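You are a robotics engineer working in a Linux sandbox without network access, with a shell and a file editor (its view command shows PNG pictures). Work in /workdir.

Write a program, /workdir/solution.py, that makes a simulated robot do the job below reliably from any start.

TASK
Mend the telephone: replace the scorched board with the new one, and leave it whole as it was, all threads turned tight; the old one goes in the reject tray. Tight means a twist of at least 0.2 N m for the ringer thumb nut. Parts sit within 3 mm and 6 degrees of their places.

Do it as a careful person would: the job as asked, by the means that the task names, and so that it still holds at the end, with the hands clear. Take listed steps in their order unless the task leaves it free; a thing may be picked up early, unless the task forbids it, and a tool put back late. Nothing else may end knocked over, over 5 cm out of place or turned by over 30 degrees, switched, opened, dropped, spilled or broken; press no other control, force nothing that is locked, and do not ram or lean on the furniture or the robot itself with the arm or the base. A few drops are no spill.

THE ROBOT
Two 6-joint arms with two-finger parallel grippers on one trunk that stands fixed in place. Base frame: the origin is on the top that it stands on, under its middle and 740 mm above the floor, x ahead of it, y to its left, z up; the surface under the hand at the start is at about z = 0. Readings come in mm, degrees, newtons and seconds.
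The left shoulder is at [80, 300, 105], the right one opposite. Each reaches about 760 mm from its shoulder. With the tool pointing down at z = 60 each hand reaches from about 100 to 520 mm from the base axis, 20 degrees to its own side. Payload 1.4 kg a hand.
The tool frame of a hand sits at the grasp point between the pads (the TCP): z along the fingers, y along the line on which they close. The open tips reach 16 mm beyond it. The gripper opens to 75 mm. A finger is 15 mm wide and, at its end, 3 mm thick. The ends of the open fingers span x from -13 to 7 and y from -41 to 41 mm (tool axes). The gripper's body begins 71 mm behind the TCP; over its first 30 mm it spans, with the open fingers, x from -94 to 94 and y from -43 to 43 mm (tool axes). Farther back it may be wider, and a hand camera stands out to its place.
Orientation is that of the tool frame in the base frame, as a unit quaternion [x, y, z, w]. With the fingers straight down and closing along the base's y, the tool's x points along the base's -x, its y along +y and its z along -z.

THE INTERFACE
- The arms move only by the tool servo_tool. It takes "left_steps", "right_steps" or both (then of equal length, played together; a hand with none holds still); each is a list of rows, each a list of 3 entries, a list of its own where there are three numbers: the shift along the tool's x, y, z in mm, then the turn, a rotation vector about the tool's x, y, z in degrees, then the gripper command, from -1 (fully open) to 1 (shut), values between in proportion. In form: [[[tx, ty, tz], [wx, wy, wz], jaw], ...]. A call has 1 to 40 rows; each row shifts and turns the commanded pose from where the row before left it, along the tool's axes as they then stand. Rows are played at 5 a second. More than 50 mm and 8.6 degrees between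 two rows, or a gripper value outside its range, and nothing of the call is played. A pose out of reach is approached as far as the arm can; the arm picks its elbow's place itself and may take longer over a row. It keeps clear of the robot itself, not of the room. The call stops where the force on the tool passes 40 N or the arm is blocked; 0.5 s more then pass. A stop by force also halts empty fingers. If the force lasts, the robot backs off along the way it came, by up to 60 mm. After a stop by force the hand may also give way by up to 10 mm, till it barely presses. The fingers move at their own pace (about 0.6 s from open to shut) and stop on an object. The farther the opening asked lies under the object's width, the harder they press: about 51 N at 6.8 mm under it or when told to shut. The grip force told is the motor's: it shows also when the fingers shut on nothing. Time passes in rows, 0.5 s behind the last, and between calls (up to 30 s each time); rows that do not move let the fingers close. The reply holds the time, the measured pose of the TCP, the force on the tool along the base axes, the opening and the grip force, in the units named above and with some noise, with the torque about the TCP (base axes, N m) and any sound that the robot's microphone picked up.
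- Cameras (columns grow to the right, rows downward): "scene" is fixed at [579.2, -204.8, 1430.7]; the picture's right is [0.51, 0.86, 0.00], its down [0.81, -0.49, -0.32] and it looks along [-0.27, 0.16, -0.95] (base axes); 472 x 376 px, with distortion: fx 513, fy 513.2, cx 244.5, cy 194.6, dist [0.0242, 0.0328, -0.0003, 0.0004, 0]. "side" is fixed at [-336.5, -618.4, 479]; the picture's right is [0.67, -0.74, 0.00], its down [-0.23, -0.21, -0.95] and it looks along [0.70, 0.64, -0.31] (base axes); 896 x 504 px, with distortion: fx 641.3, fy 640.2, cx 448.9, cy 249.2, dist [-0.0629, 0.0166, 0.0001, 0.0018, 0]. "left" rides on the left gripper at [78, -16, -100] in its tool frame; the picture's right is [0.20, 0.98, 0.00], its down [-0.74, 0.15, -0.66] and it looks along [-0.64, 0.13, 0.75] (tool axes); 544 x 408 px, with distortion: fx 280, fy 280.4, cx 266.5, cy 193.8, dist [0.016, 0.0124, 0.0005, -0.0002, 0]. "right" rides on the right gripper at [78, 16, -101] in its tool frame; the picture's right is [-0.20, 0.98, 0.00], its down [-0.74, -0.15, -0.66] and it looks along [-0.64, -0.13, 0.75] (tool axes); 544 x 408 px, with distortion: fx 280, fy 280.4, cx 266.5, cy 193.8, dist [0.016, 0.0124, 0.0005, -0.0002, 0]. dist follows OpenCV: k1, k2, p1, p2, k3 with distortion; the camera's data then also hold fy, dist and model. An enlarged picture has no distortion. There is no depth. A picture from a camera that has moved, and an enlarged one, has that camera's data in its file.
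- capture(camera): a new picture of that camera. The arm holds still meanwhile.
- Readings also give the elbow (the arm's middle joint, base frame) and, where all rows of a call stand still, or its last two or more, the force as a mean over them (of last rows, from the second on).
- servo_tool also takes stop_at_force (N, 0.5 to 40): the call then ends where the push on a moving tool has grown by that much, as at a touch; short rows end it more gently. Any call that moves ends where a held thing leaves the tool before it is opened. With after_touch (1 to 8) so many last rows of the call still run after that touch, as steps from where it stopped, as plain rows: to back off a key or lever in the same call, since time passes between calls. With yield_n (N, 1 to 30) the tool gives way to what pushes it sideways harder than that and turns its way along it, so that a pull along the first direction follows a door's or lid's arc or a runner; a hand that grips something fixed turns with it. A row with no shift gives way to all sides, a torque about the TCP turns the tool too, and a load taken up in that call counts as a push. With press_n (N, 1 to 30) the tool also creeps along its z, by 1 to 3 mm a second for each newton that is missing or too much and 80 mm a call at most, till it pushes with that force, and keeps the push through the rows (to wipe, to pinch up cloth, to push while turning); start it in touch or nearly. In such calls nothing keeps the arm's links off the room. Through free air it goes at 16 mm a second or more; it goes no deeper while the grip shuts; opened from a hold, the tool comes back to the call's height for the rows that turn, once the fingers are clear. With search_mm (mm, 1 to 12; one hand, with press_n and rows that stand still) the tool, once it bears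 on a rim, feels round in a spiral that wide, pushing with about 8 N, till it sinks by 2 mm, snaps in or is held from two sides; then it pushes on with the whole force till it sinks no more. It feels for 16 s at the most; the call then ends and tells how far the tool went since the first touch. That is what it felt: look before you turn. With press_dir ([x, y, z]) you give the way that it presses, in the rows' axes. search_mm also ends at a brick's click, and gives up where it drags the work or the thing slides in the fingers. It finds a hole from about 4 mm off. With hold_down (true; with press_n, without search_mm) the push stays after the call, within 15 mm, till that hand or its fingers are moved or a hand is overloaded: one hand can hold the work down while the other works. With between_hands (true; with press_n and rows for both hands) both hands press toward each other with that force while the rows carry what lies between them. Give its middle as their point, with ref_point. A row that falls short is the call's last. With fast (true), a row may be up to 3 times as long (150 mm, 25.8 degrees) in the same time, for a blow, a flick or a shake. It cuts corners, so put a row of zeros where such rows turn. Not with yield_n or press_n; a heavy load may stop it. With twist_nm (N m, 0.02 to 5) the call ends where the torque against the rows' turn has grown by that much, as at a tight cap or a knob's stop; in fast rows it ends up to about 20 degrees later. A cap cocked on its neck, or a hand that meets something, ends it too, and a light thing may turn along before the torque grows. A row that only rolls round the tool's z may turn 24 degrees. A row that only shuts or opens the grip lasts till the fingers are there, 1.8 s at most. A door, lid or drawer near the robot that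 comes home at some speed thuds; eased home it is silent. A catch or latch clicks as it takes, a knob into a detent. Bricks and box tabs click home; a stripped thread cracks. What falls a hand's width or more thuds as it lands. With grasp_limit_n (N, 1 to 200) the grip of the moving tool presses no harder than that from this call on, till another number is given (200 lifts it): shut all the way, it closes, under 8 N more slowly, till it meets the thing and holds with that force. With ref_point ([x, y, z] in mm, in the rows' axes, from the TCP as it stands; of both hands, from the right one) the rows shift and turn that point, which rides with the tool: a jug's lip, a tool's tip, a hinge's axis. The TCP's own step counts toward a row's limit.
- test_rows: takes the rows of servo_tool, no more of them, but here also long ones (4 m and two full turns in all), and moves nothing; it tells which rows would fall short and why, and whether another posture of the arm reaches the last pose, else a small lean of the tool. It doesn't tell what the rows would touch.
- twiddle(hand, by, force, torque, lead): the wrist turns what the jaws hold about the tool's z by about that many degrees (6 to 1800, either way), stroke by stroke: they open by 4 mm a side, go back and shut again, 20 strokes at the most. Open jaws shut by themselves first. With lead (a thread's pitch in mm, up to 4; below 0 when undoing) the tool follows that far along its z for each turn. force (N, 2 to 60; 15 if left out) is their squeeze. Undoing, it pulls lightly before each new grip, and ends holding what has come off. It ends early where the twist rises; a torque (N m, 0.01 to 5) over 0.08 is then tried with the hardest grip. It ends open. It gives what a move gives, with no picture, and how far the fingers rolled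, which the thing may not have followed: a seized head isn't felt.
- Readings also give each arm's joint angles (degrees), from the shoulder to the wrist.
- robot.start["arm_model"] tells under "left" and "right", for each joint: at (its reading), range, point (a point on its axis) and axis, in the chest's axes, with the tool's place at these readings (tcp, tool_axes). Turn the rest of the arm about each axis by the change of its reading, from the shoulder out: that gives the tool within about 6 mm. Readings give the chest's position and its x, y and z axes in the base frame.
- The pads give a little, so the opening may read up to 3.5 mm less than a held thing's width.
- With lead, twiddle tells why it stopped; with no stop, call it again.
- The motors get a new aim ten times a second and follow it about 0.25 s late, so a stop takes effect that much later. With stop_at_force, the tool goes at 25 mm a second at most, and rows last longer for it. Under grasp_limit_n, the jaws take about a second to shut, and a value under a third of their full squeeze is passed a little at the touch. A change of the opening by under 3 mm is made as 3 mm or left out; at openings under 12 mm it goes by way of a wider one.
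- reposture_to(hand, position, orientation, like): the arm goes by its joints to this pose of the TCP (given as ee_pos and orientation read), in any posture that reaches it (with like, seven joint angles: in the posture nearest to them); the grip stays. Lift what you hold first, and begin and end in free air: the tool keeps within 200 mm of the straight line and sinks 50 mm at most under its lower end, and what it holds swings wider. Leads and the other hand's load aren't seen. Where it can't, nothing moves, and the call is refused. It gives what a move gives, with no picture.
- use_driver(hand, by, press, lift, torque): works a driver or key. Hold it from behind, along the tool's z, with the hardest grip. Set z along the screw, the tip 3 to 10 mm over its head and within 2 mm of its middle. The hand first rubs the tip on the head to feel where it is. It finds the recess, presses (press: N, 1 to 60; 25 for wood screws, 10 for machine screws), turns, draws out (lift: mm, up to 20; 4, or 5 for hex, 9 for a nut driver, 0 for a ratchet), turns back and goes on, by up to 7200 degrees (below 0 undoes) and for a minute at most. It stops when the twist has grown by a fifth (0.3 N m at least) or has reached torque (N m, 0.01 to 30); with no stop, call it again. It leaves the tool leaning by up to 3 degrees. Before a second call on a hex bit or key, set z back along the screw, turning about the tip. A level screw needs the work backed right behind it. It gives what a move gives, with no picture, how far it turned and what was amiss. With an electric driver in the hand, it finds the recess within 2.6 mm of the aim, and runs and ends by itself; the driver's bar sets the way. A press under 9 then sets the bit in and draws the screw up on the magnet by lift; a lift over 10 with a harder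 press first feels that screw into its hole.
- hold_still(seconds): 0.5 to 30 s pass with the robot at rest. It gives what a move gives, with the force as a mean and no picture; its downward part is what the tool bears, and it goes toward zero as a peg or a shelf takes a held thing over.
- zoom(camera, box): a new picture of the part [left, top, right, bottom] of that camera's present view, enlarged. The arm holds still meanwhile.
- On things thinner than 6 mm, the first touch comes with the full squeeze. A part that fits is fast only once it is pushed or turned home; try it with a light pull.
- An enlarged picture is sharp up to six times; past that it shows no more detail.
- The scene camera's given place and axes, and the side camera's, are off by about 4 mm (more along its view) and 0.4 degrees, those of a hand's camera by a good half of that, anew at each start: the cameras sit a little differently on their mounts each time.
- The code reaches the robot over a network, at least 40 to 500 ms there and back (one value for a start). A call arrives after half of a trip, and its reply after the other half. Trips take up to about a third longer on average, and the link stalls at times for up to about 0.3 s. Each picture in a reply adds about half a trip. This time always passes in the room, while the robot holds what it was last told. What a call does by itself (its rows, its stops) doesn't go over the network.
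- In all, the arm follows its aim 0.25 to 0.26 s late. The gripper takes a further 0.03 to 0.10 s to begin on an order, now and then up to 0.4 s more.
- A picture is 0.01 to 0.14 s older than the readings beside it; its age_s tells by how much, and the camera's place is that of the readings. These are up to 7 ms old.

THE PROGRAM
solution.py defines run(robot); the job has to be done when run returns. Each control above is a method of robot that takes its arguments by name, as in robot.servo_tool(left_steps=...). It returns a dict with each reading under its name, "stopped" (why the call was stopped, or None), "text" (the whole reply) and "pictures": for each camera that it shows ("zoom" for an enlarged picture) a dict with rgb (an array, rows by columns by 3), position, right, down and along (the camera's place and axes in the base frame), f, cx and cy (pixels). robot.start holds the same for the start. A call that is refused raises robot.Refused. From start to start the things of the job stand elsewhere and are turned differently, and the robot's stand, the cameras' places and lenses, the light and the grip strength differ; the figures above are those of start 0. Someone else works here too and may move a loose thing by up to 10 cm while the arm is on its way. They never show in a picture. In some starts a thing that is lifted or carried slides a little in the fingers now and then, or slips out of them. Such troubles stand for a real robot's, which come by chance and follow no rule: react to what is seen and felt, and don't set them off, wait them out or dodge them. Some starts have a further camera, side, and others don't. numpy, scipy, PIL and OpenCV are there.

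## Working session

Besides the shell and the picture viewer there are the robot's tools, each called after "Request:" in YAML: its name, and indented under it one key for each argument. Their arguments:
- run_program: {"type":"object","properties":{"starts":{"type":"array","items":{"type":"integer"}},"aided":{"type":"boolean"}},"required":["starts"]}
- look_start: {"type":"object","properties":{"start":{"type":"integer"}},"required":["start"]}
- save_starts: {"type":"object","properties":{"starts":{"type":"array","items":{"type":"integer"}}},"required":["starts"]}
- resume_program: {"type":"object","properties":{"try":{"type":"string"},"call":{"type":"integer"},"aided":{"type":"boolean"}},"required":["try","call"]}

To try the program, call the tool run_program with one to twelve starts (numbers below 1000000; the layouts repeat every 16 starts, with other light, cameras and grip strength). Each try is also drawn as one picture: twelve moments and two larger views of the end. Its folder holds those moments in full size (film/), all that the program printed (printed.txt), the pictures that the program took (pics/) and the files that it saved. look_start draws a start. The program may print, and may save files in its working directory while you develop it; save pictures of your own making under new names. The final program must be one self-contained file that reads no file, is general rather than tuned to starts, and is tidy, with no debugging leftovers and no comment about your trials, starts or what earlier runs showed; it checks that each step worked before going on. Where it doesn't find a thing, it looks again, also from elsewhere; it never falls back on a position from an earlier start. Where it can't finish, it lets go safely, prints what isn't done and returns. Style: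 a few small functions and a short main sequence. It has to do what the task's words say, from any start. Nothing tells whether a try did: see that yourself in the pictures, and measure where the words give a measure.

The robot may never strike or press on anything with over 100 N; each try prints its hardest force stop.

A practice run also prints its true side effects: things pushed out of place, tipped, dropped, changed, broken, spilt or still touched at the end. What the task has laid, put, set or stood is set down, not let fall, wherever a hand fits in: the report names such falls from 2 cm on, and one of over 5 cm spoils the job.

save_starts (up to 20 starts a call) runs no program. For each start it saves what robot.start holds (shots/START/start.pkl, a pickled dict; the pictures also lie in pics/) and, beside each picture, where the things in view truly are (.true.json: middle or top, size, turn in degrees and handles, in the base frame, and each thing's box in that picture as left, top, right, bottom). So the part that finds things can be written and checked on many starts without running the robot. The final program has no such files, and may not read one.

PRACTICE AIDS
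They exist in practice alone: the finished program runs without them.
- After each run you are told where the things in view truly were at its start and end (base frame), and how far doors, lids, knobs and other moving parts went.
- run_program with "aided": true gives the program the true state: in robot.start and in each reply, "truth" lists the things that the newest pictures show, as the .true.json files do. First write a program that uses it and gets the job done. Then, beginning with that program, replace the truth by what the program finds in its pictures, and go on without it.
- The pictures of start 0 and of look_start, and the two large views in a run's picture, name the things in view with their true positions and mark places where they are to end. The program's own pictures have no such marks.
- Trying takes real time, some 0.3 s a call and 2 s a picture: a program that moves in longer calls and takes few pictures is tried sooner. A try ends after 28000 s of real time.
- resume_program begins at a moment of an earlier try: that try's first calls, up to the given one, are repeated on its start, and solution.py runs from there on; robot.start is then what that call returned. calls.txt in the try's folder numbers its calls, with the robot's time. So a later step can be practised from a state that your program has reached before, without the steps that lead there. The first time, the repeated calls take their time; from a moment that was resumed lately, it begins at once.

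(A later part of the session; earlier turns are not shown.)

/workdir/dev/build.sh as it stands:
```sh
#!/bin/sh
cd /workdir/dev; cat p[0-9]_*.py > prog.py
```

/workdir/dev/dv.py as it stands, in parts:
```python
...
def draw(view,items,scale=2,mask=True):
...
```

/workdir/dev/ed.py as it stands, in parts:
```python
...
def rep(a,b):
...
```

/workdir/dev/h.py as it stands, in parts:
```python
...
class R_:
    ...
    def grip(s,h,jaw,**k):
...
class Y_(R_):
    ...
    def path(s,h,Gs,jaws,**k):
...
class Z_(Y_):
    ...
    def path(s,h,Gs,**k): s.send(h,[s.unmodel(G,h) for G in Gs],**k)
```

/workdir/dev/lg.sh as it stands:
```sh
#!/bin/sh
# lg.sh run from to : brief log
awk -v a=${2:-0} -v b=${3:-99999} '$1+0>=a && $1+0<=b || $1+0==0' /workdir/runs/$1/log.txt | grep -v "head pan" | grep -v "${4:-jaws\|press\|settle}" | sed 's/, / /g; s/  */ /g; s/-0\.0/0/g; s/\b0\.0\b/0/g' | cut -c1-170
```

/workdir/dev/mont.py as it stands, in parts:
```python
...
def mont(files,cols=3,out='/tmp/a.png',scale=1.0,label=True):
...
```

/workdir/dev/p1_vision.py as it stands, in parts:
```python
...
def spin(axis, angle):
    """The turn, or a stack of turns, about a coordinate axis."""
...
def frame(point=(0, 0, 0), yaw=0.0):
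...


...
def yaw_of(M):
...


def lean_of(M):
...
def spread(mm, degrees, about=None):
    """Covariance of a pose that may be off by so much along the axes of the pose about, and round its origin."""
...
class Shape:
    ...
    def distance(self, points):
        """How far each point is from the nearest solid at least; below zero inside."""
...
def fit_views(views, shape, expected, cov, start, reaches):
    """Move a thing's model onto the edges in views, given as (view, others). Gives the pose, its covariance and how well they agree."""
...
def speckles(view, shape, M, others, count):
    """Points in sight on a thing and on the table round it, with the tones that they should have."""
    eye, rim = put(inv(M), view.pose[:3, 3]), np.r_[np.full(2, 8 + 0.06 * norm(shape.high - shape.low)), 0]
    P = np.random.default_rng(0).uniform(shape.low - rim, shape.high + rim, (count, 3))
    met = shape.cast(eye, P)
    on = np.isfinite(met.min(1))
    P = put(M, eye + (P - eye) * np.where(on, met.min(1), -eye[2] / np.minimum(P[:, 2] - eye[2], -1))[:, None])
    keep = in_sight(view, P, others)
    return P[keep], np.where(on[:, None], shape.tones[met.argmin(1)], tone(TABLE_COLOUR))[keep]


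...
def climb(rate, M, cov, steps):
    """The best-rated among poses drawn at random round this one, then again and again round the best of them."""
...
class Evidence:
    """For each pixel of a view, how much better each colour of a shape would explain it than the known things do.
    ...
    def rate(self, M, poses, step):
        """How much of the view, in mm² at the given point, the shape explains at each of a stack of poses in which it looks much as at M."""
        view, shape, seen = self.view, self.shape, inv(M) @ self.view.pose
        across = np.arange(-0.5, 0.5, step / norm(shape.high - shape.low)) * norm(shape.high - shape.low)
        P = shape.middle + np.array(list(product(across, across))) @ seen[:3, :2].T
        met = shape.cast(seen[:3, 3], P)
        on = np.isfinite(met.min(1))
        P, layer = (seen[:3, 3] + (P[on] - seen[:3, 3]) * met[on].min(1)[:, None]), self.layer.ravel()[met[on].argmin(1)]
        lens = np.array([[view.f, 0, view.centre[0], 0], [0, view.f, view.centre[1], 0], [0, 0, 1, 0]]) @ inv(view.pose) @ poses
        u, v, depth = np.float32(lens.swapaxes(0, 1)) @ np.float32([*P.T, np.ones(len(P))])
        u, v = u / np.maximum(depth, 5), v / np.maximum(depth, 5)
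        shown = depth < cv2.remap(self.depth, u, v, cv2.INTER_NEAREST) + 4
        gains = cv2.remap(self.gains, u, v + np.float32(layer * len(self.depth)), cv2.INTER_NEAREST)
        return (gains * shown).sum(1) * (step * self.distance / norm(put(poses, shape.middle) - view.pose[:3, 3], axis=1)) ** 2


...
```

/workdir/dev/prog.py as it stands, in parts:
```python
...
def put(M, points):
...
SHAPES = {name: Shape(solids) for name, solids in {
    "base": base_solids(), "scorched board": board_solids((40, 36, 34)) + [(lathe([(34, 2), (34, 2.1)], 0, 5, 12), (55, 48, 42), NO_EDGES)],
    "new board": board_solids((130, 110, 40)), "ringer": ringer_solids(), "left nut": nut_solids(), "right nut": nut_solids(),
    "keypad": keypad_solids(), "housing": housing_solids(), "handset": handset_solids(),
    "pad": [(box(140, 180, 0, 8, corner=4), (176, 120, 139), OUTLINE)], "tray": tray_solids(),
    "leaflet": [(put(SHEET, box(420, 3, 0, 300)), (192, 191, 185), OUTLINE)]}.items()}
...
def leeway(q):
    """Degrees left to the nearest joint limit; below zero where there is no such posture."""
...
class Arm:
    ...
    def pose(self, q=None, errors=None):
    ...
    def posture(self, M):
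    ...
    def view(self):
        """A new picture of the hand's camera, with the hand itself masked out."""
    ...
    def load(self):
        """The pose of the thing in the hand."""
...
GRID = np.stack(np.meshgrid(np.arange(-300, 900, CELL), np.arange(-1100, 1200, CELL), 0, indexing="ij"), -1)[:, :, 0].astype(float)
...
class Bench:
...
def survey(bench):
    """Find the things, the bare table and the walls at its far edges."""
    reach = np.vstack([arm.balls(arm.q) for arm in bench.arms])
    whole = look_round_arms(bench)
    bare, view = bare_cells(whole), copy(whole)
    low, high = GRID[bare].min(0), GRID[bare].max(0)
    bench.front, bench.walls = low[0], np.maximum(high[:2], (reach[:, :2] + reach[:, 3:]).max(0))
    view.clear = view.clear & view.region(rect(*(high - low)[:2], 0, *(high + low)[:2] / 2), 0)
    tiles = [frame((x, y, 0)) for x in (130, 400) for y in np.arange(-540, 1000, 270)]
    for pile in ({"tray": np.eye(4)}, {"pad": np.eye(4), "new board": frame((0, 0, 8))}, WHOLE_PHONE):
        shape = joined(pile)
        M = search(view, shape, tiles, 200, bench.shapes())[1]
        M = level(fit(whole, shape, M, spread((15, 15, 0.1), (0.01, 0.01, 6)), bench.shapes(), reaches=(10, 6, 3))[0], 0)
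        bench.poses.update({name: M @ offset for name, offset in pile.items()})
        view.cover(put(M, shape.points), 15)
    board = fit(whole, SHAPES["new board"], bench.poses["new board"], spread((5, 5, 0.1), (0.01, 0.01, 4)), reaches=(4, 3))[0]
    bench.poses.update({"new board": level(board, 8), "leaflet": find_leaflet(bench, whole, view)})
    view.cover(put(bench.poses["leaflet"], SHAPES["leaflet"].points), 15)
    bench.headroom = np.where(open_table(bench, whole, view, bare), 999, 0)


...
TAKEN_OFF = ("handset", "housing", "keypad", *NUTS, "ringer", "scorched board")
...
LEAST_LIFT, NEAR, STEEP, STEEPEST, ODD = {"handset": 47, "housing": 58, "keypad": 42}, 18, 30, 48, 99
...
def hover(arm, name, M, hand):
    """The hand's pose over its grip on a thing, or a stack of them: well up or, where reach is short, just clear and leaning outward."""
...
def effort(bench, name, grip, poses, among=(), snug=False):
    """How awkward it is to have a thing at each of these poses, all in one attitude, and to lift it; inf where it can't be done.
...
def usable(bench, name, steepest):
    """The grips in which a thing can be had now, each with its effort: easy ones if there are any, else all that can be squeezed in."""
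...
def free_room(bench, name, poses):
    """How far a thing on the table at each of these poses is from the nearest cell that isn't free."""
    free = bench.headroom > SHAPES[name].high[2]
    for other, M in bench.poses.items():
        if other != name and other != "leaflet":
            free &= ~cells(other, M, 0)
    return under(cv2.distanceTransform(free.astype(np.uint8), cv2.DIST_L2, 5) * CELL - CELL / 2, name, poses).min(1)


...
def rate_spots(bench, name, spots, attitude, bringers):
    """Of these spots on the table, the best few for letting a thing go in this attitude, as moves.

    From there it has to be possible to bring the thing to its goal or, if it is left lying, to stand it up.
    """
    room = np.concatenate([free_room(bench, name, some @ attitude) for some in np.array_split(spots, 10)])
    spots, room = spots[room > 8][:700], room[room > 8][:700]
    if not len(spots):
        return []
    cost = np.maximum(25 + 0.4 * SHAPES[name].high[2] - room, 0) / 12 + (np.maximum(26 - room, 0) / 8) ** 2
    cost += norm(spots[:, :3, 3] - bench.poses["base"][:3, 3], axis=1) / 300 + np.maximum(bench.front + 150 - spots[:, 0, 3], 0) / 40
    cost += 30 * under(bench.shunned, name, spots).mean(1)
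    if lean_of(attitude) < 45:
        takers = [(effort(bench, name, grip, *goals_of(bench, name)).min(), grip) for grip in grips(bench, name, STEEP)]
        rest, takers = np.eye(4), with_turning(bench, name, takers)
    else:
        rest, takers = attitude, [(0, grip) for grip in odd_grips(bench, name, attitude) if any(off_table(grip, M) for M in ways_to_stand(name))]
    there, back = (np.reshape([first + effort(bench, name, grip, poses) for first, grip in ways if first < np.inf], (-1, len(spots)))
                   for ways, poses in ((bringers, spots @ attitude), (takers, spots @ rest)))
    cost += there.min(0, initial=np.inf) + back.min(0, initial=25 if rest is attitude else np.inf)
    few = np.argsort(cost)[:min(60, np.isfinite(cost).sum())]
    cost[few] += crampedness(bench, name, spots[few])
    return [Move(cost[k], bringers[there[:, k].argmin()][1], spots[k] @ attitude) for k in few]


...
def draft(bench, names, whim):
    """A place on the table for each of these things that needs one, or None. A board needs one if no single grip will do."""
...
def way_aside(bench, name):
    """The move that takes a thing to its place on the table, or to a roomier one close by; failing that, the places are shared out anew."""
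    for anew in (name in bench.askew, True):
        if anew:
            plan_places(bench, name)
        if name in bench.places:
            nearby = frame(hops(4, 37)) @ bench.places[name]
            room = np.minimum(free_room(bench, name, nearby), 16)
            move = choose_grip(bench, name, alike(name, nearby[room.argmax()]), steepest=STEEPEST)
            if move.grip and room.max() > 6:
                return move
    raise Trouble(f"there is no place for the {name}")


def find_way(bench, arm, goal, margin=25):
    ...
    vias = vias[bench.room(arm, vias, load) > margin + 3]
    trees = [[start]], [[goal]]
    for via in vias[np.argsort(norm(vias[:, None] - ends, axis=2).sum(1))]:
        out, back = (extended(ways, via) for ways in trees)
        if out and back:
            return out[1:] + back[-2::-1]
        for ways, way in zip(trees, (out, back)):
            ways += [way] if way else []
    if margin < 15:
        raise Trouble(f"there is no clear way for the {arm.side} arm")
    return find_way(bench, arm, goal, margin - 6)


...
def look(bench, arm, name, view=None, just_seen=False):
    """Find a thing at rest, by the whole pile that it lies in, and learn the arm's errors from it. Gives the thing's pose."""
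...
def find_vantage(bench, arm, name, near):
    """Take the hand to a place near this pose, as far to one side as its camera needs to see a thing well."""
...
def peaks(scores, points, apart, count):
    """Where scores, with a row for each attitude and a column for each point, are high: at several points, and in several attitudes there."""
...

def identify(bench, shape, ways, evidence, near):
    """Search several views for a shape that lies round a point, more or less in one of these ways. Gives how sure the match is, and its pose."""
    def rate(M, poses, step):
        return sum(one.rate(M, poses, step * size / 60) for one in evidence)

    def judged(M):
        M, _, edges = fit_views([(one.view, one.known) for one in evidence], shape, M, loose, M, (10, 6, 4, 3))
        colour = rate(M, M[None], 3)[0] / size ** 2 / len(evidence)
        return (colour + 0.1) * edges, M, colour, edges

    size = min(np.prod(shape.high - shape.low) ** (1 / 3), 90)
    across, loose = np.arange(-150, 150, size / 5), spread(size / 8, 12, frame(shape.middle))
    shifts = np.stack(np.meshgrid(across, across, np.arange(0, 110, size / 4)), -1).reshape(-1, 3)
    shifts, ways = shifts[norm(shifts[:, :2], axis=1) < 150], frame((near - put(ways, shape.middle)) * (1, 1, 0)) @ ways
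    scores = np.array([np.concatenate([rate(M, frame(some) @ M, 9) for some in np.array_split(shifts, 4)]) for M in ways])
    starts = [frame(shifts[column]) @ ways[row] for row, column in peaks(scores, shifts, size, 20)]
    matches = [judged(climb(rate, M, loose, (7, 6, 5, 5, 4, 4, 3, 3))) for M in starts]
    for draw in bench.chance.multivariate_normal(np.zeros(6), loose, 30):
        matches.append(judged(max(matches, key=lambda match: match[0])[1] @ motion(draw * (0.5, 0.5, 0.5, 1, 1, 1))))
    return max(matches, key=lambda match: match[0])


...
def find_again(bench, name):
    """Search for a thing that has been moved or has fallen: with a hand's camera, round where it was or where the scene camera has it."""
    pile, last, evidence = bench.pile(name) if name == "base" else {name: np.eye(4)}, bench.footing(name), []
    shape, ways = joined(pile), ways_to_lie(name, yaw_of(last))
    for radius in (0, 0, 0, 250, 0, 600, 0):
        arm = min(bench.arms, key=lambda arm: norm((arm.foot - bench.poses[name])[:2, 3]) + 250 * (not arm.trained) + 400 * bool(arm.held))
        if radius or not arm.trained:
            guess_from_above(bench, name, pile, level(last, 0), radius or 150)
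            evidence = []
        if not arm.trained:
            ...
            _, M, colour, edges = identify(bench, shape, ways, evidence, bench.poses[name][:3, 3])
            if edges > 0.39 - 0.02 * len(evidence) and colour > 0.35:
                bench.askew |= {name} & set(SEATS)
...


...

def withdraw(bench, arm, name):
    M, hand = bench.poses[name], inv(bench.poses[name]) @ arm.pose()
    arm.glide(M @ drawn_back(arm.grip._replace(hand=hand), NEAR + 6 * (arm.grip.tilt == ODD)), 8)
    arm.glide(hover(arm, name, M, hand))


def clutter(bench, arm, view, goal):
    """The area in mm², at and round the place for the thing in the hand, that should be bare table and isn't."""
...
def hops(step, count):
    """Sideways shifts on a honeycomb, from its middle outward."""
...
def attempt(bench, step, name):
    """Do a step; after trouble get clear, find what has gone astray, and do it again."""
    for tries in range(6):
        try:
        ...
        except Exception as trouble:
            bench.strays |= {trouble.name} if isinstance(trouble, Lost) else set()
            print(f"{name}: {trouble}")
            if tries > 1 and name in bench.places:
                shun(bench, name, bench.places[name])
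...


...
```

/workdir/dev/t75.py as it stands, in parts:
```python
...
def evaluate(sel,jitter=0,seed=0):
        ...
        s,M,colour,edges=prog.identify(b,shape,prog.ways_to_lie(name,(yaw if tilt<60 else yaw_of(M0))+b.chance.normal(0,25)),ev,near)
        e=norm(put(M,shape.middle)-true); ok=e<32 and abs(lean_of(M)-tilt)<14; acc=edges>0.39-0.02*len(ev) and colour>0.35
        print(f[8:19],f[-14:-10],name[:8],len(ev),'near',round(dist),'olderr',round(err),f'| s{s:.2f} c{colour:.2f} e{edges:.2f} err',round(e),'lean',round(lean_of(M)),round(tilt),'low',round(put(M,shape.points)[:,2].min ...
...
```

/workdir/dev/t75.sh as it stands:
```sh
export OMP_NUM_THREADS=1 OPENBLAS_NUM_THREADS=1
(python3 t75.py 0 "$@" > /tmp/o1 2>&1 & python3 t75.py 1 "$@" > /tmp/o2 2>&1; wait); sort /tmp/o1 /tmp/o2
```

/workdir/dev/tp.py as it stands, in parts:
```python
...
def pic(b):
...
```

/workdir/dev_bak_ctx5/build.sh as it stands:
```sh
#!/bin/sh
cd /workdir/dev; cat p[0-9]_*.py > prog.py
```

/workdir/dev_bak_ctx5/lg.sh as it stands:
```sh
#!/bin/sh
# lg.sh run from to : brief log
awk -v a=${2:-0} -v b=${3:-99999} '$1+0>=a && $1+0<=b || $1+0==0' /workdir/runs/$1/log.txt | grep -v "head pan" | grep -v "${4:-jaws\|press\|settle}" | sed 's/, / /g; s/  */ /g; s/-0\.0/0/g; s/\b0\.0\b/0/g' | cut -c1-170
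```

```bash
cd /workdir/dev; python3 - <<'E'
from ed import *
rep("""        return (gains * shown).sum(1) * (step * self.distance / norm(put(poses, shape.middle) - view.pose[:3, 3], axis=1)) ** 2
""","""        nearness = self.distance / np.maximum(norm(put(poses, shape.middle) - view.pose[:3, 3], axis=1), 0.7 * self.distance)
        return (gains * shown).sum(1) * (step * nearness) ** 2
""")
rep("""        on = np.isfinite(met.min(1))
        P, layer = (""","""        on = np.isfinite(met.min(1))
        if not on.any():
            return np.zeros(len(poses))
        P, layer = (""")
rep('''def identify(bench, shape, ways, evidence, near):''','''def is_borne(shape, M, things):
    """Whether a shape at this pose touches the table or one of these things."""
    gaps = [min(other.distance(put(inv(N) @ M, shape.points)).min(), shape.distance(put(inv(M) @ N, other.points)).min()) for other, N in things]
    return min(put(M, shape.points)[:, 2].min(), *gaps) < 9


def identify(bench, shape, ways, evidence, near):''')
rep("""        return sum(one.rate(M, poses, step * size / 60) for one in evidence)
""","""        lowest = (poses[:, 2, :3] @ shape.points.T).min(1) + poses[:, 2, 3]
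        return sum(one.rate(M, poses, step * size / 60) for one in evidence) * (lowest > -12) * (lowest < 110)
""")
rep("""        return (colour + 0.1) * edges, M, colour, edges
""","""        return (colour + 0.1) * edges * (1 if is_borne(shape, M, evidence[0].known) else 0.6), M, colour, edges
""")
E
sh build.sh; time sh t75.sh
```

```text
038_start27 0143 keypad 3 near 25 olderr 6 | s0.58 c1.15 e0.47 err 6 lean 13 13 low 22 6 s 
038_start27 0166 keypad 3 near 39 olderr 7 | s0.65 c1.09 e0.55 err 7 lean 20 19 low -1 6 s 
039_start16 0368 ringer 3 near 10 olderr 11 | s0.81 c1.51 e0.50 err 11 lean 3 0 low 18 6 s 
040_start22 0918 handset 3 near 84 olderr 9 | s0.66 c1.35 e0.45 err 9 lean 145 142 low -5 5 s 
040_start22 0949 handset 3 near 58 olderr 5 | s0.60 c1.15 e0.48 err 5 lean 178 180 low -3 5 s 
040_start22 0980 handset 3 near 58 olderr 6 | s0.77 c1.46 e0.49 err 6 lean 180 180 low -5 6 s 
040_start22 1008 handset 3 near 62 olderr 6 | s0.74 c1.57 e0.44 err 6 lean 179 180 low -4 6 s 
040_start22 1039 handset 3 near 27 olderr 4 | s0.80 c1.72 e0.44 err 4 lean 116 113 low -2 6 s 
040_start22 1069 handset 3 near 87 olderr 7 | s0.37 c0.79 e0.42 err 7 lean 110 113 low -10 5 s 
040_start22 1098 handset 3 near 14 olderr 5 | s0.32 c1.40 e0.21 err 20 lean 154 0 low 6 5 s miss
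041_start39 0084 keypad 3 near 30 olderr 41 | s0.30 c0.76 e0.35 err 6 lean 24 10 low 10 6 s 
041_start39 0090 keypad 6 near 32 olderr 12 | s0.56 c1.13 e0.46 err 12 lean 10 10 low 20 11 s 
045_start49 1010 handset 3 near 9 olderr 11 | s0.11 c0.84 e0.11 err 60 lean 136 0 low 13 5 s miss
045_start49 1016 handset 6 near 11 olderr 9 | s0.33 c1.05 e0.29 err 9 lean 1 0 low 1 10 s 
045_start50 0469 left nut 3 near 69 olderr 91 | s0.37 c0.66 e0.49 err 6 lean 1 0 low -2 7 s 
045_start50 0477 left nut 3 near 307 olderr 316 | s0.07 c0.19 e0.25 err 294 lean 151 0 low 4 7 s miss
045_start50 0509 left nut 3 near 108 olderr 138 | s0.06 c0.11 e0.28 err 203 lean 13 0 low -3 7 s miss
045_start50 0562 left nut 3 near 167 olderr 76 | s0.27 c0.36 e0.59 err 160 lean 1 0 low 2 7 s FALSE
045_start54 0915 handset 3 near 89 olderr 4 | s0.72 c1.51 e0.45 err 4 lean 1 0 low 1 6 s 
045_start58 0906 housing 3 near 88 olderr 39 | s0.19 c1.62 e0.11 err 61 lean 34 0 low -7 10 s miss
045_start58 0912 housing 6 near 33 olderr 13 | s0.14 c1.75 e0.08 err 36 lean 16 0 low -7 18 s miss
045_start63 0845 keypad 3 near 33 olderr 27 | s0.52 c1.30 e0.37 err 27 lean 1 0 low -4 5 s 
045_start66 0627 left nut 3 near 65 olderr 15 | s0.36 c0.91 e0.36 err 15 lean 73 78 low 0 7 s 
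045_start66 0654 left nut 3 near 12 olderr 14 | s0.56 c0.93 e0.55 err 14 lean 77 78 low 1 7 s 
045_start67 0652 left nut 3 near 107 olderr 114 | s0.06 c0.59 e0.15 err 135 lean 69 180 low 85 6 s miss
045_start67 0658 left nut 6 near 763 olderr 754 | s0.24 c0.36 e0.51 err 698 lean 177 0 low -1 13 s FALSE
045_start67 0666 left nut 3 near 21 olderr 76 | s0.32 c0.55 e0.49 err 7 lean 174 180 low 0 6 s 
045_start67 0701 left nut 6 near 187 olderr 190 | s0.10 c0.48 e0.17 err 181 lean 77 180 low -4 11 s miss
046_start71 0478 left nut 3 near 71 olderr 8 | s0.22 c0.54 e0.35 err 8 lean 80 78 low -1 6 s 
046_start71 0505 left nut 3 near 14 olderr 7 | s0.57 c0.85 e0.60 err 6 lean 76 78 low -2 6 s 
046_start71 0541 left nut 3 near 3 olderr 21 | s0.13 c0.51 e0.35 err 24 lean 157 0 low 20 6 s FALSE
046_start78 0063 housing 3 near 36 olderr 76 | s1.41 c3.63 e0.38 err 4 lean 16 17 low 1 9 s 
046_start78 0069 housing 6 near 36 olderr 92 | s1.38 c3.65 e0.37 err 3 lean 16 17 low 1 21 s 
046_start78 0083 housing 3 near 200 olderr 126 | s0.13 c0.85 e0.13 err 79 lean 153 17 low 46 9 s miss
046_start79 1071 housing 3 near 32 olderr 13 | s1.17 c3.34 e0.34 err 13 lean 0 0 low -3 10 s 
real	2m18.410s
user	4m28.356s
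sys	0m1.909s
```

```bash
cd /workdir/dev; python3 - <<'E'
from ed import *
rep("""        colour = rate(M, M[None], 3)[0] / size ** 2 / len(evidence)
""","""        colour = rate(M, M[None], 3)[0] / bulk ** (2 / 3) / len(evidence)
""")
rep("""    size = min(np.prod(shape.high - shape.low) ** (1 / 3), 90)
""","""    bulk = np.prod(shape.high - shape.low)
    size = min(bulk ** (1 / 3), 90)
""")
E
sh build.sh; cat > t76.py <<'E'
from t75 import *
ims=[]
for c in C:
    f,d,name,true,yaw,tilt,dist,err,n=c
    if not any(t in f for t in sys.argv[1:]): continue
    _,near,M0,b,E=load(f,d); shape=SHAPES[name]; ev=[prog.Evidence(v,shape,known,b.over_table,near) for v,known in E]
    R=frame((0,0,0),yaw)@spin(0,tilt); T=frame(true-put(R,shape.middle))@R; size=min(np.prod(shape.high-shape.low)**(1/3),90); loose=spread(size/8,12,frame(shape.middle))
    best=max((fit_views([(o.view,o.known) for o in ev],shape,S,loose,S,(10,6,4,3)) for S in frame(hops(7,19))@T),key=lambda m:m[2])
    M=best[0]; print(f,name,'edges',round(best[2],2),[round(fit_views([(o.view,o.known)],shape,M,spread(.01,.01),M,(3,))[2],2) for o in ev],'colour',[round(o.rate(M,M[None],size/20)[0]/np.prod(shape.high-shape.low)**(2/3),2) for o in ev],(put(M,shape.middle)-true).round(),lean_of(M).round())
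    ims+=[draw(o.view,[(shape,M)],1,False) for o in ev[-3:]]
mont(ims,3)
E
python3 t76.py start71/dbg/v0541 v1098 v1010 v0906 | cut -c1-220
```

```text
../runs/040_start22/dbg/v1098_ident.pkl handset edges 0.48 [0.51, 0.4, 0.48] colour [np.float64(1.93), np.float64(0.86), np.float64(1.89)] [ 4.  0. -2.] 2.0
../runs/045_start49/dbg/v1010_ident.pkl handset edges 0.25 [0.07, 0.43, 0.23] colour [np.float64(0.1), np.float64(1.65), np.float64(0.9)] [ -4. -10.  -3.] 3.0
../runs/045_start58/dbg/v0906_ident.pkl housing edges 0.32 [0.08, 0.45, 0.42] colour [np.float64(0.59), np.float64(1.13), np.float64(0.92)] [9. 8. 1.] 0.0
../runs/046_start71/dbg/v0541_ident.pkl left nut edges 0.59 [0.57, 0.5, 0.68] colour [np.float64(0.44), np.float64(0.5), np.float64(0.66)] [ 0. -8. -2.] 1.0
```

View /tmp/a.png

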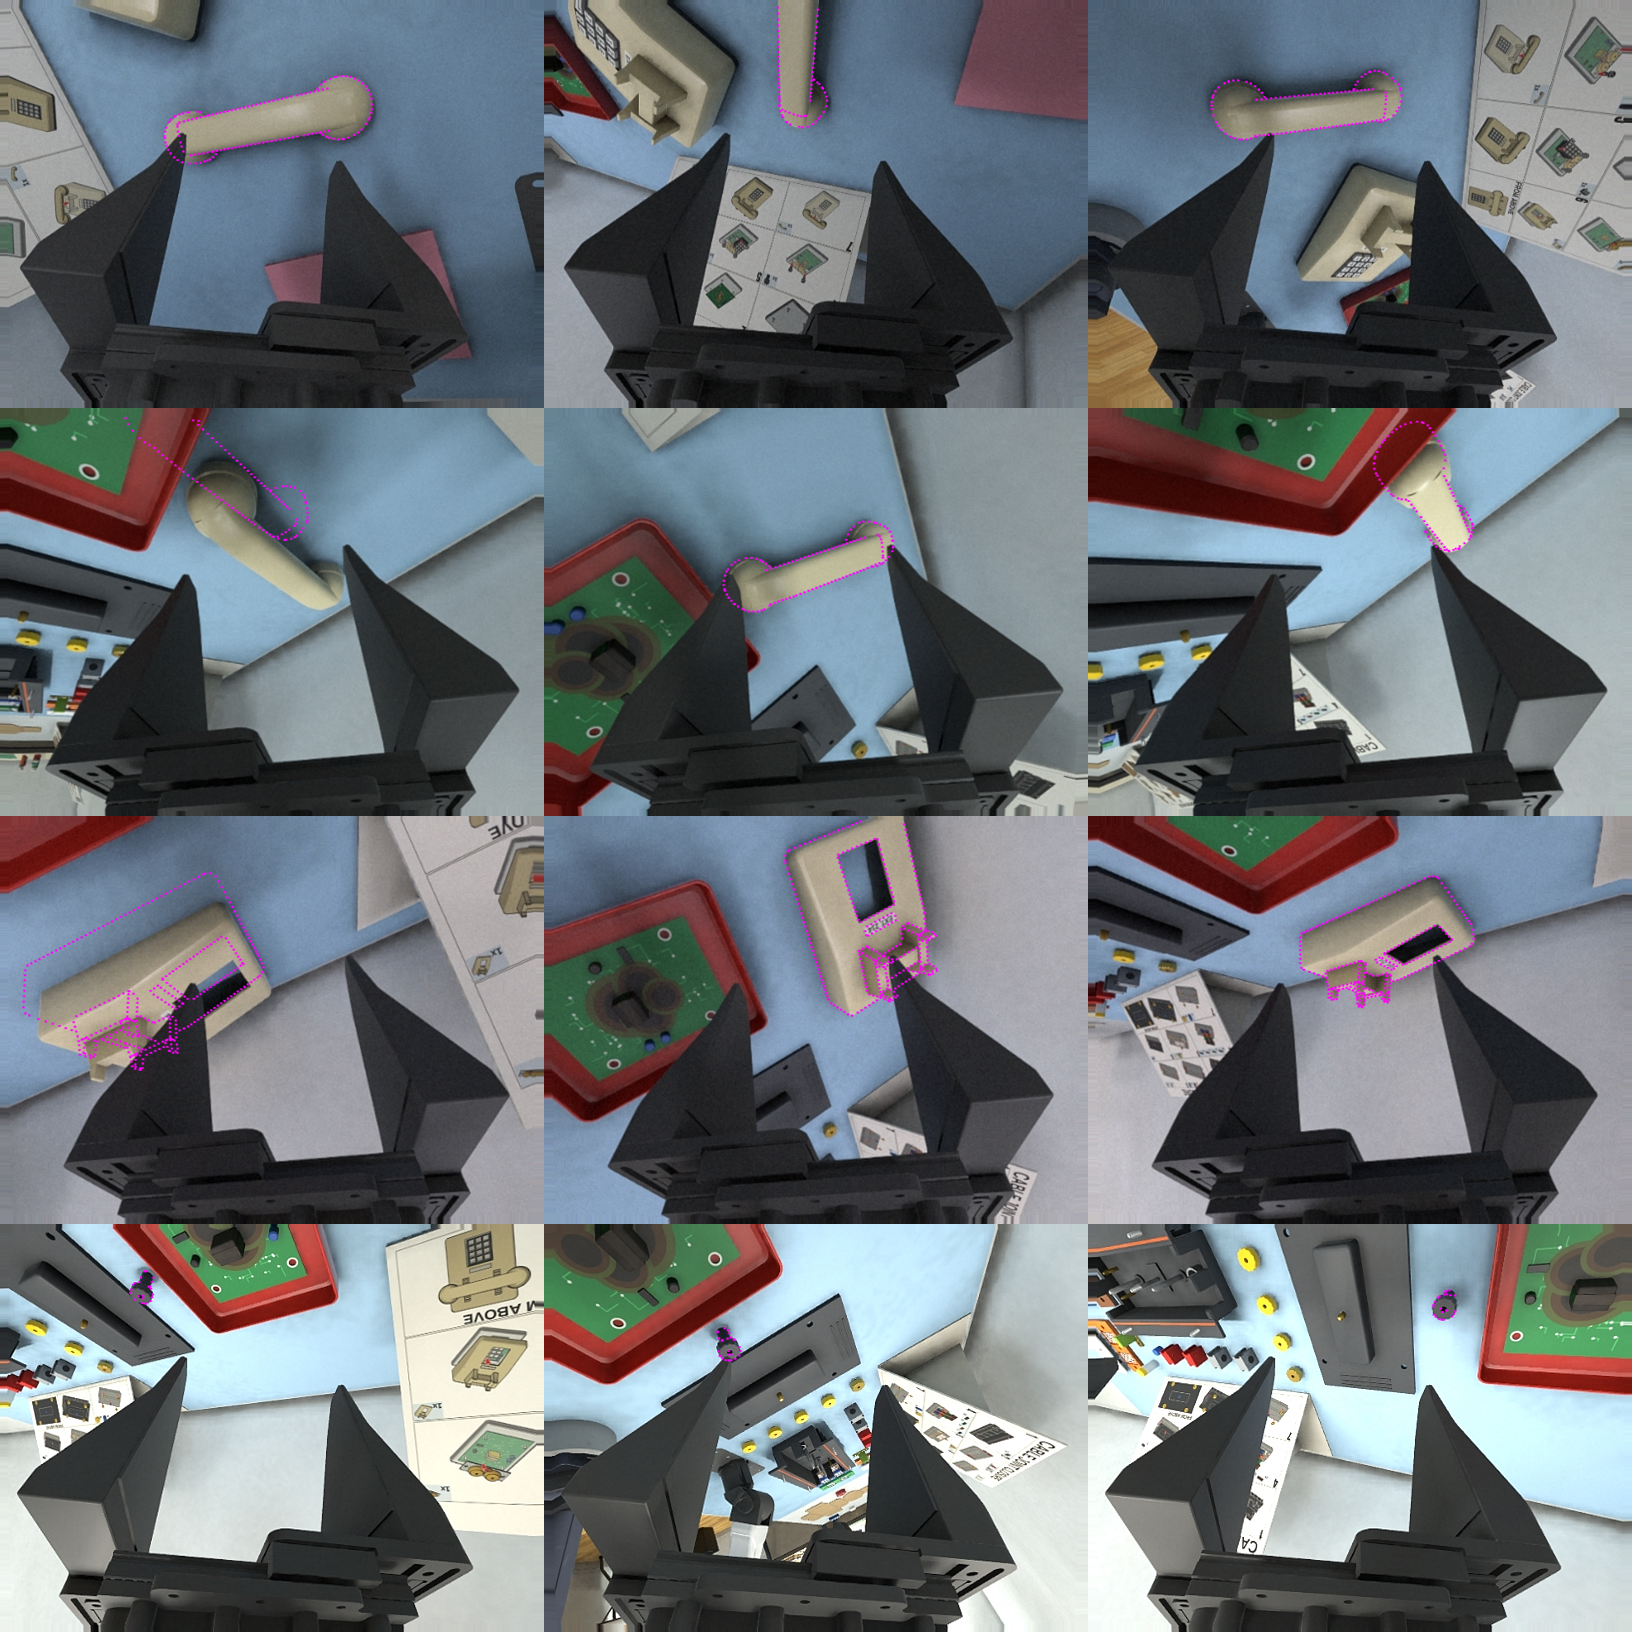

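```bash
cd /workdir/dev; python3 - <<'E'
from ed import *
rep("""    starts = [frame(shifts[column]) @ ways[row] for row, column in peaks(scores, shifts, size, 20)]
    matches = [judged(climb(rate, M, loose, (7, 6, 5, 5, 4, 4, 3, 3))) for M in starts]
""","""    starts, ups = [], ways[:, 2, :3].round(2)
    for up in np.unique(ups, axis=0):
        for row, column in peaks(scores * np.outer((ups == up).all(1), shifts[:, 2] == 0), shifts, size, 3):
            flat = spread((size / 8, size / 8, 1), (1, 1, 12), inv(ways[row]) @ frame(put(ways[row], shape.middle)))
            starts.append((frame(shifts[column]) @ ways[row], flat))
    starts += [(frame(shifts[column]) @ ways[row], loose) for row, column in peaks(scores, shifts, size, 16)]
    matches = [judged(climb(rate, M, cov, (7, 6, 5, 5, 4, 4, 3, 3))) for M, cov in starts]
""")
rep("colour > 0.35:","colour > 0.42:")
E
sed -i 's/colour>0.35/colour>0.42/' t75.py; sh build.sh; time sh t75.sh
```

```text
038_start27 0143 keypad 3 near 25 olderr 6 | s0.58 c1.15 e0.47 err 6 lean 13 13 low 22 7 s 
038_start27 0166 keypad 3 near 39 olderr 7 | s0.65 c1.09 e0.55 err 7 lean 20 19 low -1 6 s 
039_start16 0368 ringer 3 near 10 olderr 11 | s0.81 c1.51 e0.50 err 11 lean 3 0 low 18 7 s 
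040_start22 0918 handset 3 near 84 olderr 9 | s0.66 c1.35 e0.46 err 9 lean 145 142 low -5 7 s 
040_start22 0949 handset 3 near 58 olderr 5 | s0.60 c1.15 e0.48 err 5 lean 178 180 low -3 7 s 
040_start22 0980 handset 3 near 58 olderr 6 | s0.78 c1.46 e0.50 err 6 lean 180 180 low -5 8 s 
040_start22 1008 handset 3 near 62 olderr 6 | s0.74 c1.57 e0.44 err 6 lean 179 180 low -4 7 s 
040_start22 1039 handset 3 near 27 olderr 4 | s0.80 c1.72 e0.44 err 4 lean 116 113 low -2 8 s 
040_start22 1069 handset 3 near 87 olderr 7 | s0.38 c0.79 e0.42 err 6 lean 111 113 low -8 7 s 
040_start22 1098 handset 3 near 14 olderr 5 | s0.79 c1.56 e0.48 err 5 lean 1 0 low -5 7 s 
041_start39 0084 keypad 3 near 30 olderr 41 | s0.64 c1.04 e0.56 err 12 lean 10 10 low 21 6 s 
041_start39 0090 keypad 6 near 32 olderr 12 | s0.56 c1.13 e0.46 err 12 lean 10 10 low 20 13 s 
045_start49 1010 handset 3 near 9 olderr 11 | s0.14 c0.81 e0.16 err 11 lean 126 0 low -4 7 s miss
045_start49 1016 handset 6 near 11 olderr 9 | s0.33 c1.05 e0.29 err 9 lean 1 0 low 1 13 s 
045_start50 0469 left nut 3 near 69 olderr 91 | s0.38 c0.66 e0.50 err 6 lean 2 0 low -2 7 s 
045_start50 0477 left nut 3 near 307 olderr 316 | s0.07 c0.19 e0.25 err 294 lean 151 0 low 4 7 s miss
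045_start50 0509 left nut 3 near 108 olderr 138 | s0.11 c0.13 e0.48 err 13 lean 122 0 low 8 7 s miss
045_start50 0562 left nut 3 near 167 olderr 76 | s0.27 c0.35 e0.60 err 160 lean 2 0 low 1 7 s miss
045_start54 0915 handset 3 near 89 olderr 4 | s0.71 c1.51 e0.44 err 4 lean 1 0 low 1 8 s 
045_start58 0906 housing 3 near 88 olderr 39 | s0.31 c0.88 e0.32 err 13 lean 0 0 low 1 9 s weak
045_start58 0912 housing 6 near 33 olderr 13 | s0.39 c1.11 e0.32 err 13 lean 0 0 low -1 18 s 
045_start63 0845 keypad 3 near 33 olderr 27 | s0.53 c1.30 e0.38 err 27 lean 1 0 low -5 6 s 
045_start66 0627 left nut 3 near 65 olderr 15 | s0.36 c0.91 e0.36 err 15 lean 73 78 low 0 7 s 
045_start66 0654 left nut 3 near 12 olderr 14 | s0.57 c0.93 e0.55 err 14 lean 78 78 low 1 7 s 
045_start67 0652 left nut 3 near 107 olderr 114 | s0.26 c0.39 e0.53 err 8 lean 175 180 low -1 7 s weak
045_start67 0658 left nut 6 near 763 olderr 754 | s0.24 c0.36 e0.53 err 697 lean 177 0 low -1 14 s miss
045_start67 0666 left nut 3 near 21 olderr 76 | s0.31 c0.55 e0.48 err 7 lean 173 180 low 1 8 s 
045_start67 0701 left nut 6 near 187 olderr 190 | s0.10 c0.53 e0.16 err 181 lean 72 180 low -5 15 s miss
046_start71 0478 left nut 3 near 71 olderr 8 | s0.22 c0.54 e0.35 err 8 lean 80 78 low -1 8 s 
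046_start71 0505 left nut 3 near 14 olderr 7 | s0.54 c0.84 e0.58 err 6 lean 79 78 low -1 8 s 
046_start71 0541 left nut 3 near 3 olderr 21 | s0.40 c0.55 e0.61 err 8 lean 1 0 low -2 8 s 
046_start78 0063 housing 3 near 36 olderr 76 | s0.54 c1.32 e0.38 err 4 lean 16 17 low 1 12 s 
046_start78 0069 housing 6 near 36 olderr 92 | s0.52 c1.32 e0.37 err 3 lean 16 17 low 1 24 s 
046_start78 0083 housing 3 near 200 olderr 126 | s0.23 c0.48 e0.39 err 5 lean 16 17 low 0 10 s 
046_start79 1071 housing 3 near 32 olderr 13 | s0.45 c1.22 e0.34 err 13 lean 0 0 low -3 11 s 
real	2m43.043s
user	5m17.035s
sys	0m2.338s
```

```bash
cd /workdir/dev; python3 - <<'E'
from ed import *
rep("""    withdraw(bench, arm, name)
    if lean_of(goal) < 1:
        look(bench, arm, name)
    else:
        find_again(bench, name)
""","""    withdraw(bench, arm, name)
    if lean_of(goal) > 1:
        return find_again(bench, name)
    if arm.grip.tilt == ODD:
        find_vantage(bench, arm, name, arm.pose())
    look(bench, arm, name)
""")
rep("{trouble.name} if isinstance(trouble, Lost) else set()","{trouble.name} if isinstance(trouble, Lost) else {name} & bench.askew")
rep("for tries in range(6):","for tries in range(9):")
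rep("if tries > 1 and name in bench.places:","if tries % 3 == 2 and name in bench.places:")
rep("    if margin < 15:\n","    if margin < 9:\n")
rep("(reach[:, :2] + reach[:, 3:]).max(0))","(reach[:, :2] + reach[:, 3:]).max(0) + 25)")
E
sh build.sh; cat > t77.py <<'E'
import sys,os; sys.path.insert(0,'/workdir/dev')
from tp import *
b,k,n=pickle.load(open(sys.argv[1],'rb'))
cs=prog.choose_spot
def spot(bench,name,whim):
    m=cs(bench,name,whim); print(' ',name[:8],round(m.cost,1),m.goal is not None and (m.goal[:2,3].round().tolist(),round(float(yaw_of(m.goal))),m.grip.arm.side,m.grip.tilt),end=';',flush=True)
    if m.goal is None: ims.append(pic(bench))
    return m
prog.choose_spot=spot; ims=[pic(b)]
names=['new board']+list(TAKEN_OFF)
for whim in (0,2,4,8): print(draft(b,names,whim) is not None)
mont(ims[:4],2)
E
export OMP_NUM_THREADS=1 OPENBLAS_NUM_THREADS=1; python3 t77.py ../runs/046_start71/state0.pkl
```

```text
  housing inf False;False
  housing inf False;False
  housing inf False;False
  housing inf False;False
```

View /tmp/a.png

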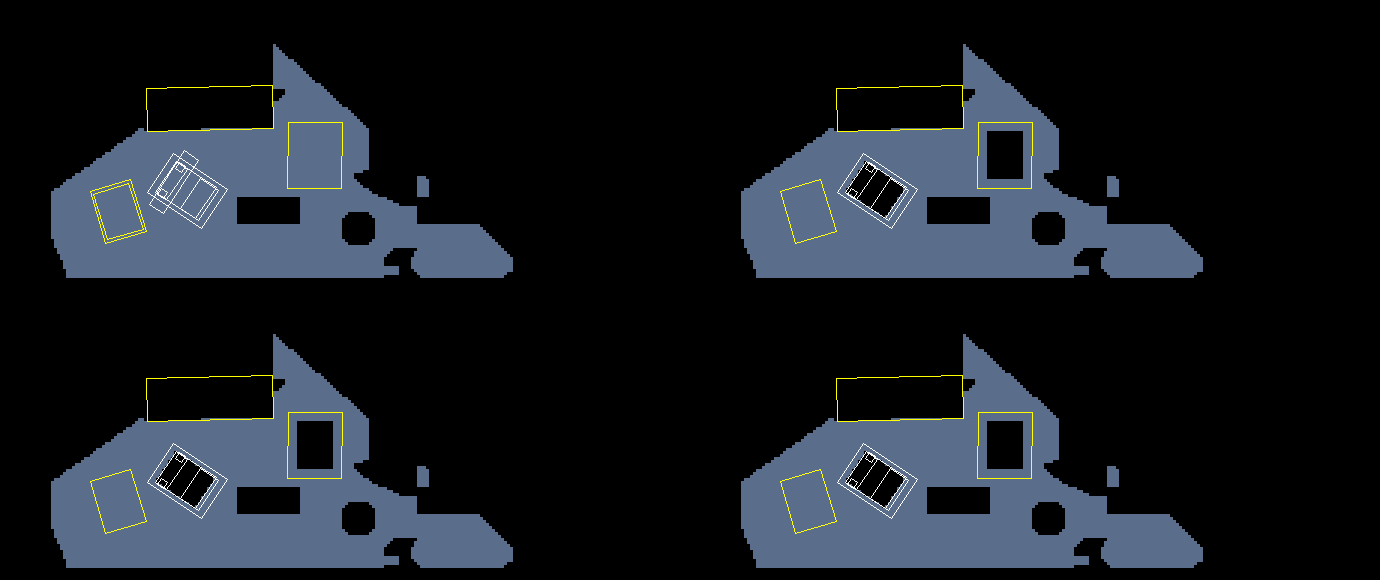

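```bash
cd /workdir/dev; cat > t78.py <<'E'
import sys,os; sys.path.insert(0,'/workdir/dev')
from tp import *
b,k,n=pickle.load(open(sys.argv[1],'rb')); name='housing'
del b.poses['handset']; b.seated.discard('handset')
br=usable(b,name,STEEPEST); print([(round(c,1),g.arm.side,g.tilt,round(float(yaw_of(g.hand)))) for c,g in br]); print(b.front,b.walls)
near=b.chance.choice(GRID[(b.headroom>0)],200000); spots=frame(near+b.chance.uniform(-5,5,(200000,3))*(1,1,0),b.chance.uniform(0,360,200000))
room=np.concatenate([free_room(b,name,s) for s in np.array_split(spots,50)]); print([(t,(room>t).sum()) for t in (0,4,8,12,16,24)])
spots,room=spots[room>0],room[room>0]
sel=np.arange(len(spots))[:5000]; spots,room=spots[sel],room[sel]
there=np.array([c+effort(b,name,g,spots) for c,g in br]).min(0); ok=np.isfinite(there); print(len(spots),ok.sum())
for k in np.where(ok)[0][np.argsort(-room[ok])][:15]: print(spots[k,:2,3].round(),round(float(yaw_of(spots[k]))),room[k].round(),there[k].round(1))
# why not
c,g=br[0]; a=g.arm; S=spots[(room>8)&(spots[:,1,3]>450)&(spots[:,0,3]<50)]
for c,g in br:
    low=a.posture(S@g.hand); high=a.posture(hover(a,name,S,g.hand)); can=np.minimum(leeway(low),leeway(high))>3
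    print(g.tilt,len(S),can.sum(), can.any() and (np.percentile(b.room(a,low[can],None,(name,'pad'),-99),[0,50,100]).round(),np.percentile(b.room(a,high[can],(name,inv(g.hand)),(name,'pad'),-99),[0,50,100]).round()))
for yaw in range(-40,81,20):
    M=frame((-90,600,0),yaw); print(yaw,free_room(b,name,M[None]).round(),[a.posture(M@g.hand).round().tolist() for c,g in br[:1]+br[-1:]])
E
export OMP_NUM_THREADS=1 OPENBLAS_NUM_THREADS=1; python3 t78.py ../runs/046_start71/state0.pkl
```

```text
[(np.float64(2.9), 'left', 0, 180), (np.float64(3.2), 'left', 0, 0), (np.float64(3.5), 'left', 6, 180), (np.float64(2.7), 'left', 6, 0), (np.float64(4.4), 'left', 12, 180), (np.float64(2.5), 'left', 12, 0), (np.float64(2.4), 'left', 18, 0), (np.float64(2.6), 'left', 24, 0), (np.float64(2.9), 'left', 30, 0)]
-160.0 [ 610. 1020.]
[(0, np.int64(216)), (4, np.int64(88)), (8, np.int64(14)), (12, np.int64(0)), (16, np.int64(0)), (24, np.int64(0))]
216 75
[237. 363.] -3 9.0 4.6
[241. 352.] 180 9.0 8.7
[-76. 594.] 179 8.0 4.9
[239. 354.] 177 8.0 13.9
[244. 368.] 1 7.0 4.7
[242. 357.] -174 7.0 6.1
[-75. 488.] 0 6.0 3.9
[-56. 608.] 167 6.0 5.0
[-69. 578.] -7 6.0 3.9
[246. 358.] 177 6.0 7.6
[241. 373.] -180 6.0 8.2
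[248. 373.] 2 6.0 4.9
[-71. 601.] -6 5.0 4.2
[-76. 543.] 1 5.0 3.7
[-67. 562.] -8 5.0 4.3
0 0 0 False
0 0 0 False
6 0 0 False
6 0 0 False
12 0 0 False
12 0 0 False
18 0 0 False
24 0 0 False
30 0 0 False
-40 [-5.] [[106.0, 13.0, 99.0, 67.0, -0.0, 146.0], [104.0, 4.0, 112.0, 39.0, 17.0, -32.0]]
-20 [-5.] [[107.0, 18.0, 93.0, 69.0, -0.0, 127.0], [104.0, 11.0, 103.0, 47.0, 24.0, -52.0]]
0 [-3.] [[108.0, 22.0, 88.0, 70.0, -0.0, 108.0], [106.0, 19.0, 93.0, 59.0, 29.0, -72.0]]
20 [-5.] [[111.0, 26.0, 83.0, 71.0, -0.0, 91.0], [108.0, 26.0, 83.0, 72.0, 30.0, -92.0]]
40 [-5.] [[114.0, 28.0, 80.0, 72.0, -0.0, 74.0], [111.0, 32.0, 74.0, 85.0, 28.0, -111.0]]
60 [-5.] [[117.0, 28.0, 79.0, 73.0, -0.0, 57.0], [115.0, 37.0, 67.0, 95.0, 24.0, -129.0]]
80 [-5.] [[120.0, 28.0, 80.0, 72.0, -0.0, 40.0], [118.0, 39.0, 64.0, 101.0, 18.0, -146.0]]
```

```bash
cd /workdir/dev; python3 - <<'E'
from ed import *
rep('''    """How far a thing on the table at each of these poses is from the nearest cell that isn't free."""
    free = bench.headroom > SHAPES[name].high[2]
''','''    """How far a thing at each of these poses is from the nearest cell that isn't free; its rim may come over the table's front edge."""
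    beyond = bench.front - GRID[..., 0]
    free = (bench.headroom > SHAPES[name].high[2]) | (beyond > 0) & (beyond < 0.28 * SHAPES[name].high[:2].min())
''')
rep("""    spots, room = spots[room > 8][:700], room[room > 8][:700]
    if not len(spots):
        return []
""","""    roomy = np.argsort(-np.minimum(room, 9), kind="stable")[:min(700, (room > 2).sum())]
    spots, room = spots[roomy], room[roomy]
    if not len(spots):
        return []
""")
rep("if move.grip and room.max() > 6:","if move.grip and room.max() > min(6, free_room(bench, name, nearby[:1])[0] * anew + 6 * (not anew)) - 1:") if 0 else None
rep("if move.grip and room.max() > 6:","if move.grip and room.max() > (2 if anew else 6):")
E
sh build.sh; export OMP_NUM_THREADS=1 OPENBLAS_NUM_THREADS=1; python3 t77.py ../runs/046_start71/state0.pkl | sed 's/np.float64//g'; cd ..; sh dev/lg.sh 046_start77 690 800 "jaws\|press\|train\|sights\|settle" | cut -c1-150 | head -70
```

```text
  housing 17.0 ([-88.0, 506.0], -1, 'left', 12);  handset 15.2 ([239.0, 389.0], -105, 'left', 12);  keypad 10.2 ([-99.0, 718.0], -90, 'left', -6);  ringer 8.8 ([211.0, 753.0], -93, 'left', 12);  left nut 16.5 ([25.0, 674.0], -7, 'left', 6);  right nu 17.1 ([260.0, 12.0], -95, 'left', 6);True
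  housing 17.5 ([-90.0, 493.0], -1, 'left', 12);  handset 15.2 ([234.0, 388.0], -102, 'left', 12);  keypad 9.1 ([-98.0, 704.0], -86, 'left', 0);  ringer 9.0 ([209.0, 759.0], -95, 'left', 12);  left nut 16.4 ([26.0, 670.0], 61, 'left', 6);  right nu 17.7 ([415.0, 138.0], -36, 'left', 6);True
  housing 17.5 ([-87.0, 522.0], 0, 'left', 12);  handset 15.5 ([234.0, 397.0], -105, 'left', 18);  keypad 12.7 ([232.0, 711.0], -37, 'left', 12);  ringer 12.0 ([-82.0, 747.0], 120, 'left', 12);  left nut 17.6 ([-2.0, 669.0], -86, 'left', 6);  right nu 17.8 ([408.0, 121.0], -55, 'left', 6);True
  housing 18.2 ([-83.0, 556.0], -4, 'left', 18);  handset 15.7 ([240.0, 398.0], -100, 'left', 18);  keypad 16.1 ([236.0, 735.0], -65, 'left', 12);  ringer 11.8 ([436.0, 151.0], 49, 'left', 0);  left nut 17.6 ([234.0, 9.0], 99, 'left', 6);  right nu 19.7 ([331.0, 19.0], -81, 'left', 6);True
 0 0 survey
 698 1428 touch_down 0.7
 704 1437 touch_down 0.4
 710 1446 touch_down 0.4
 719 1458 touch_down 0.7
 728 1470 touch_down 0.8
 731 1476 touch_down 0.3
 734 1482 touch_down 0.9
 738 1489 touch_down 0.2
 744 1498 touch_down 0.3
 752 1509 touch_down 0.4
 760 1520 touch_down 0.6
 761 1522 PRINT left nut: the left nut doesn't find its stud
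 761 1522 back_off
 762 1523 back_off
 764 1527 start_nut -139.99888882036723
 764 1527 approach
 766 1531 held left nut [0.54 0.54] slid [-0.1 0 0.1 0.1 -0.4 0] o 23.5 T[-7.3 -2.8 -1.4 -81.7] 0
 766 1531 look base [0.46] [7.3 7.3] moved [0.2 0.9 0.1 -0.1 0 0.1] arm [0 0 0] T[-5.7 4.7 0.1 -0.7] 0
 766 1531 carry
 768 1536 line_up
 769 1536 held left nut [0.54 0.55] slid [0 0 0.1 0.1 -0.1 0] o 23.5 T[-5.0 -4.3 -0.9 -81.5] 0
 769 1536 look base [0.3] [] moved [0.7 -0.4 0.5 -0.2 0 0.1] arm [0.2 -0.1 0.2] T[-5.0 4.3 0.5 -0.6] 0
 774 1541 held left nut [0.54 0.55] slid [-0.1 0 0.1 0 -0.1 0] o 23.5 T[-7.0 -3.3 -0.4 -81.5] 1
 774 1541 look base [0.43] [] moved [-0.5 0.1 0 0 0 -0.1] arm [0.1 0 0] T[-5.5 4.4 0 -0.7] 0
 777 1547 touch_down 0.1
 786 1559 touch_down -2.6
 788 1561 ! stopped in row 3 (right hand): the torque grew by the amount asked; the commanded pose is now the measured one []
 789 1563 stroke to 130 at 219 F [0.9 1.2 3.5] [09 0.16 04] off [-1.0 -0.4 26.7]
 791 1564 look base [0.38] [6.3 6.3] moved [0 -1.4 -0.1 -0.1 -0.1 0.2] arm [0 -0.1 -0.2] T[-5.6 3.0 -0.1 -0.5] 0
 793 1567 look base [0.39] [6.4 6.4] moved [0.2 -0.2 -0.2 -0.1 0 0.1] arm [0 -0.1 -0.2] T[-5.4 2.8 -0.2 -0.4] 0
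 793 1567 nut_height 5.6
 797 1577 stroke to 130 at 131 F [-0.2 -0.6 7.1] [ 0.01 -0.2 0.06] off [-1.3 1.6 27.5]
 799 1579 look base [0.34] [4.5 4.2] moved [0.1 0.3 0.1 0 0 0.2] arm [0.1 0 0.1] T[-5.3 3.0 0.1 -0.2] 0
```

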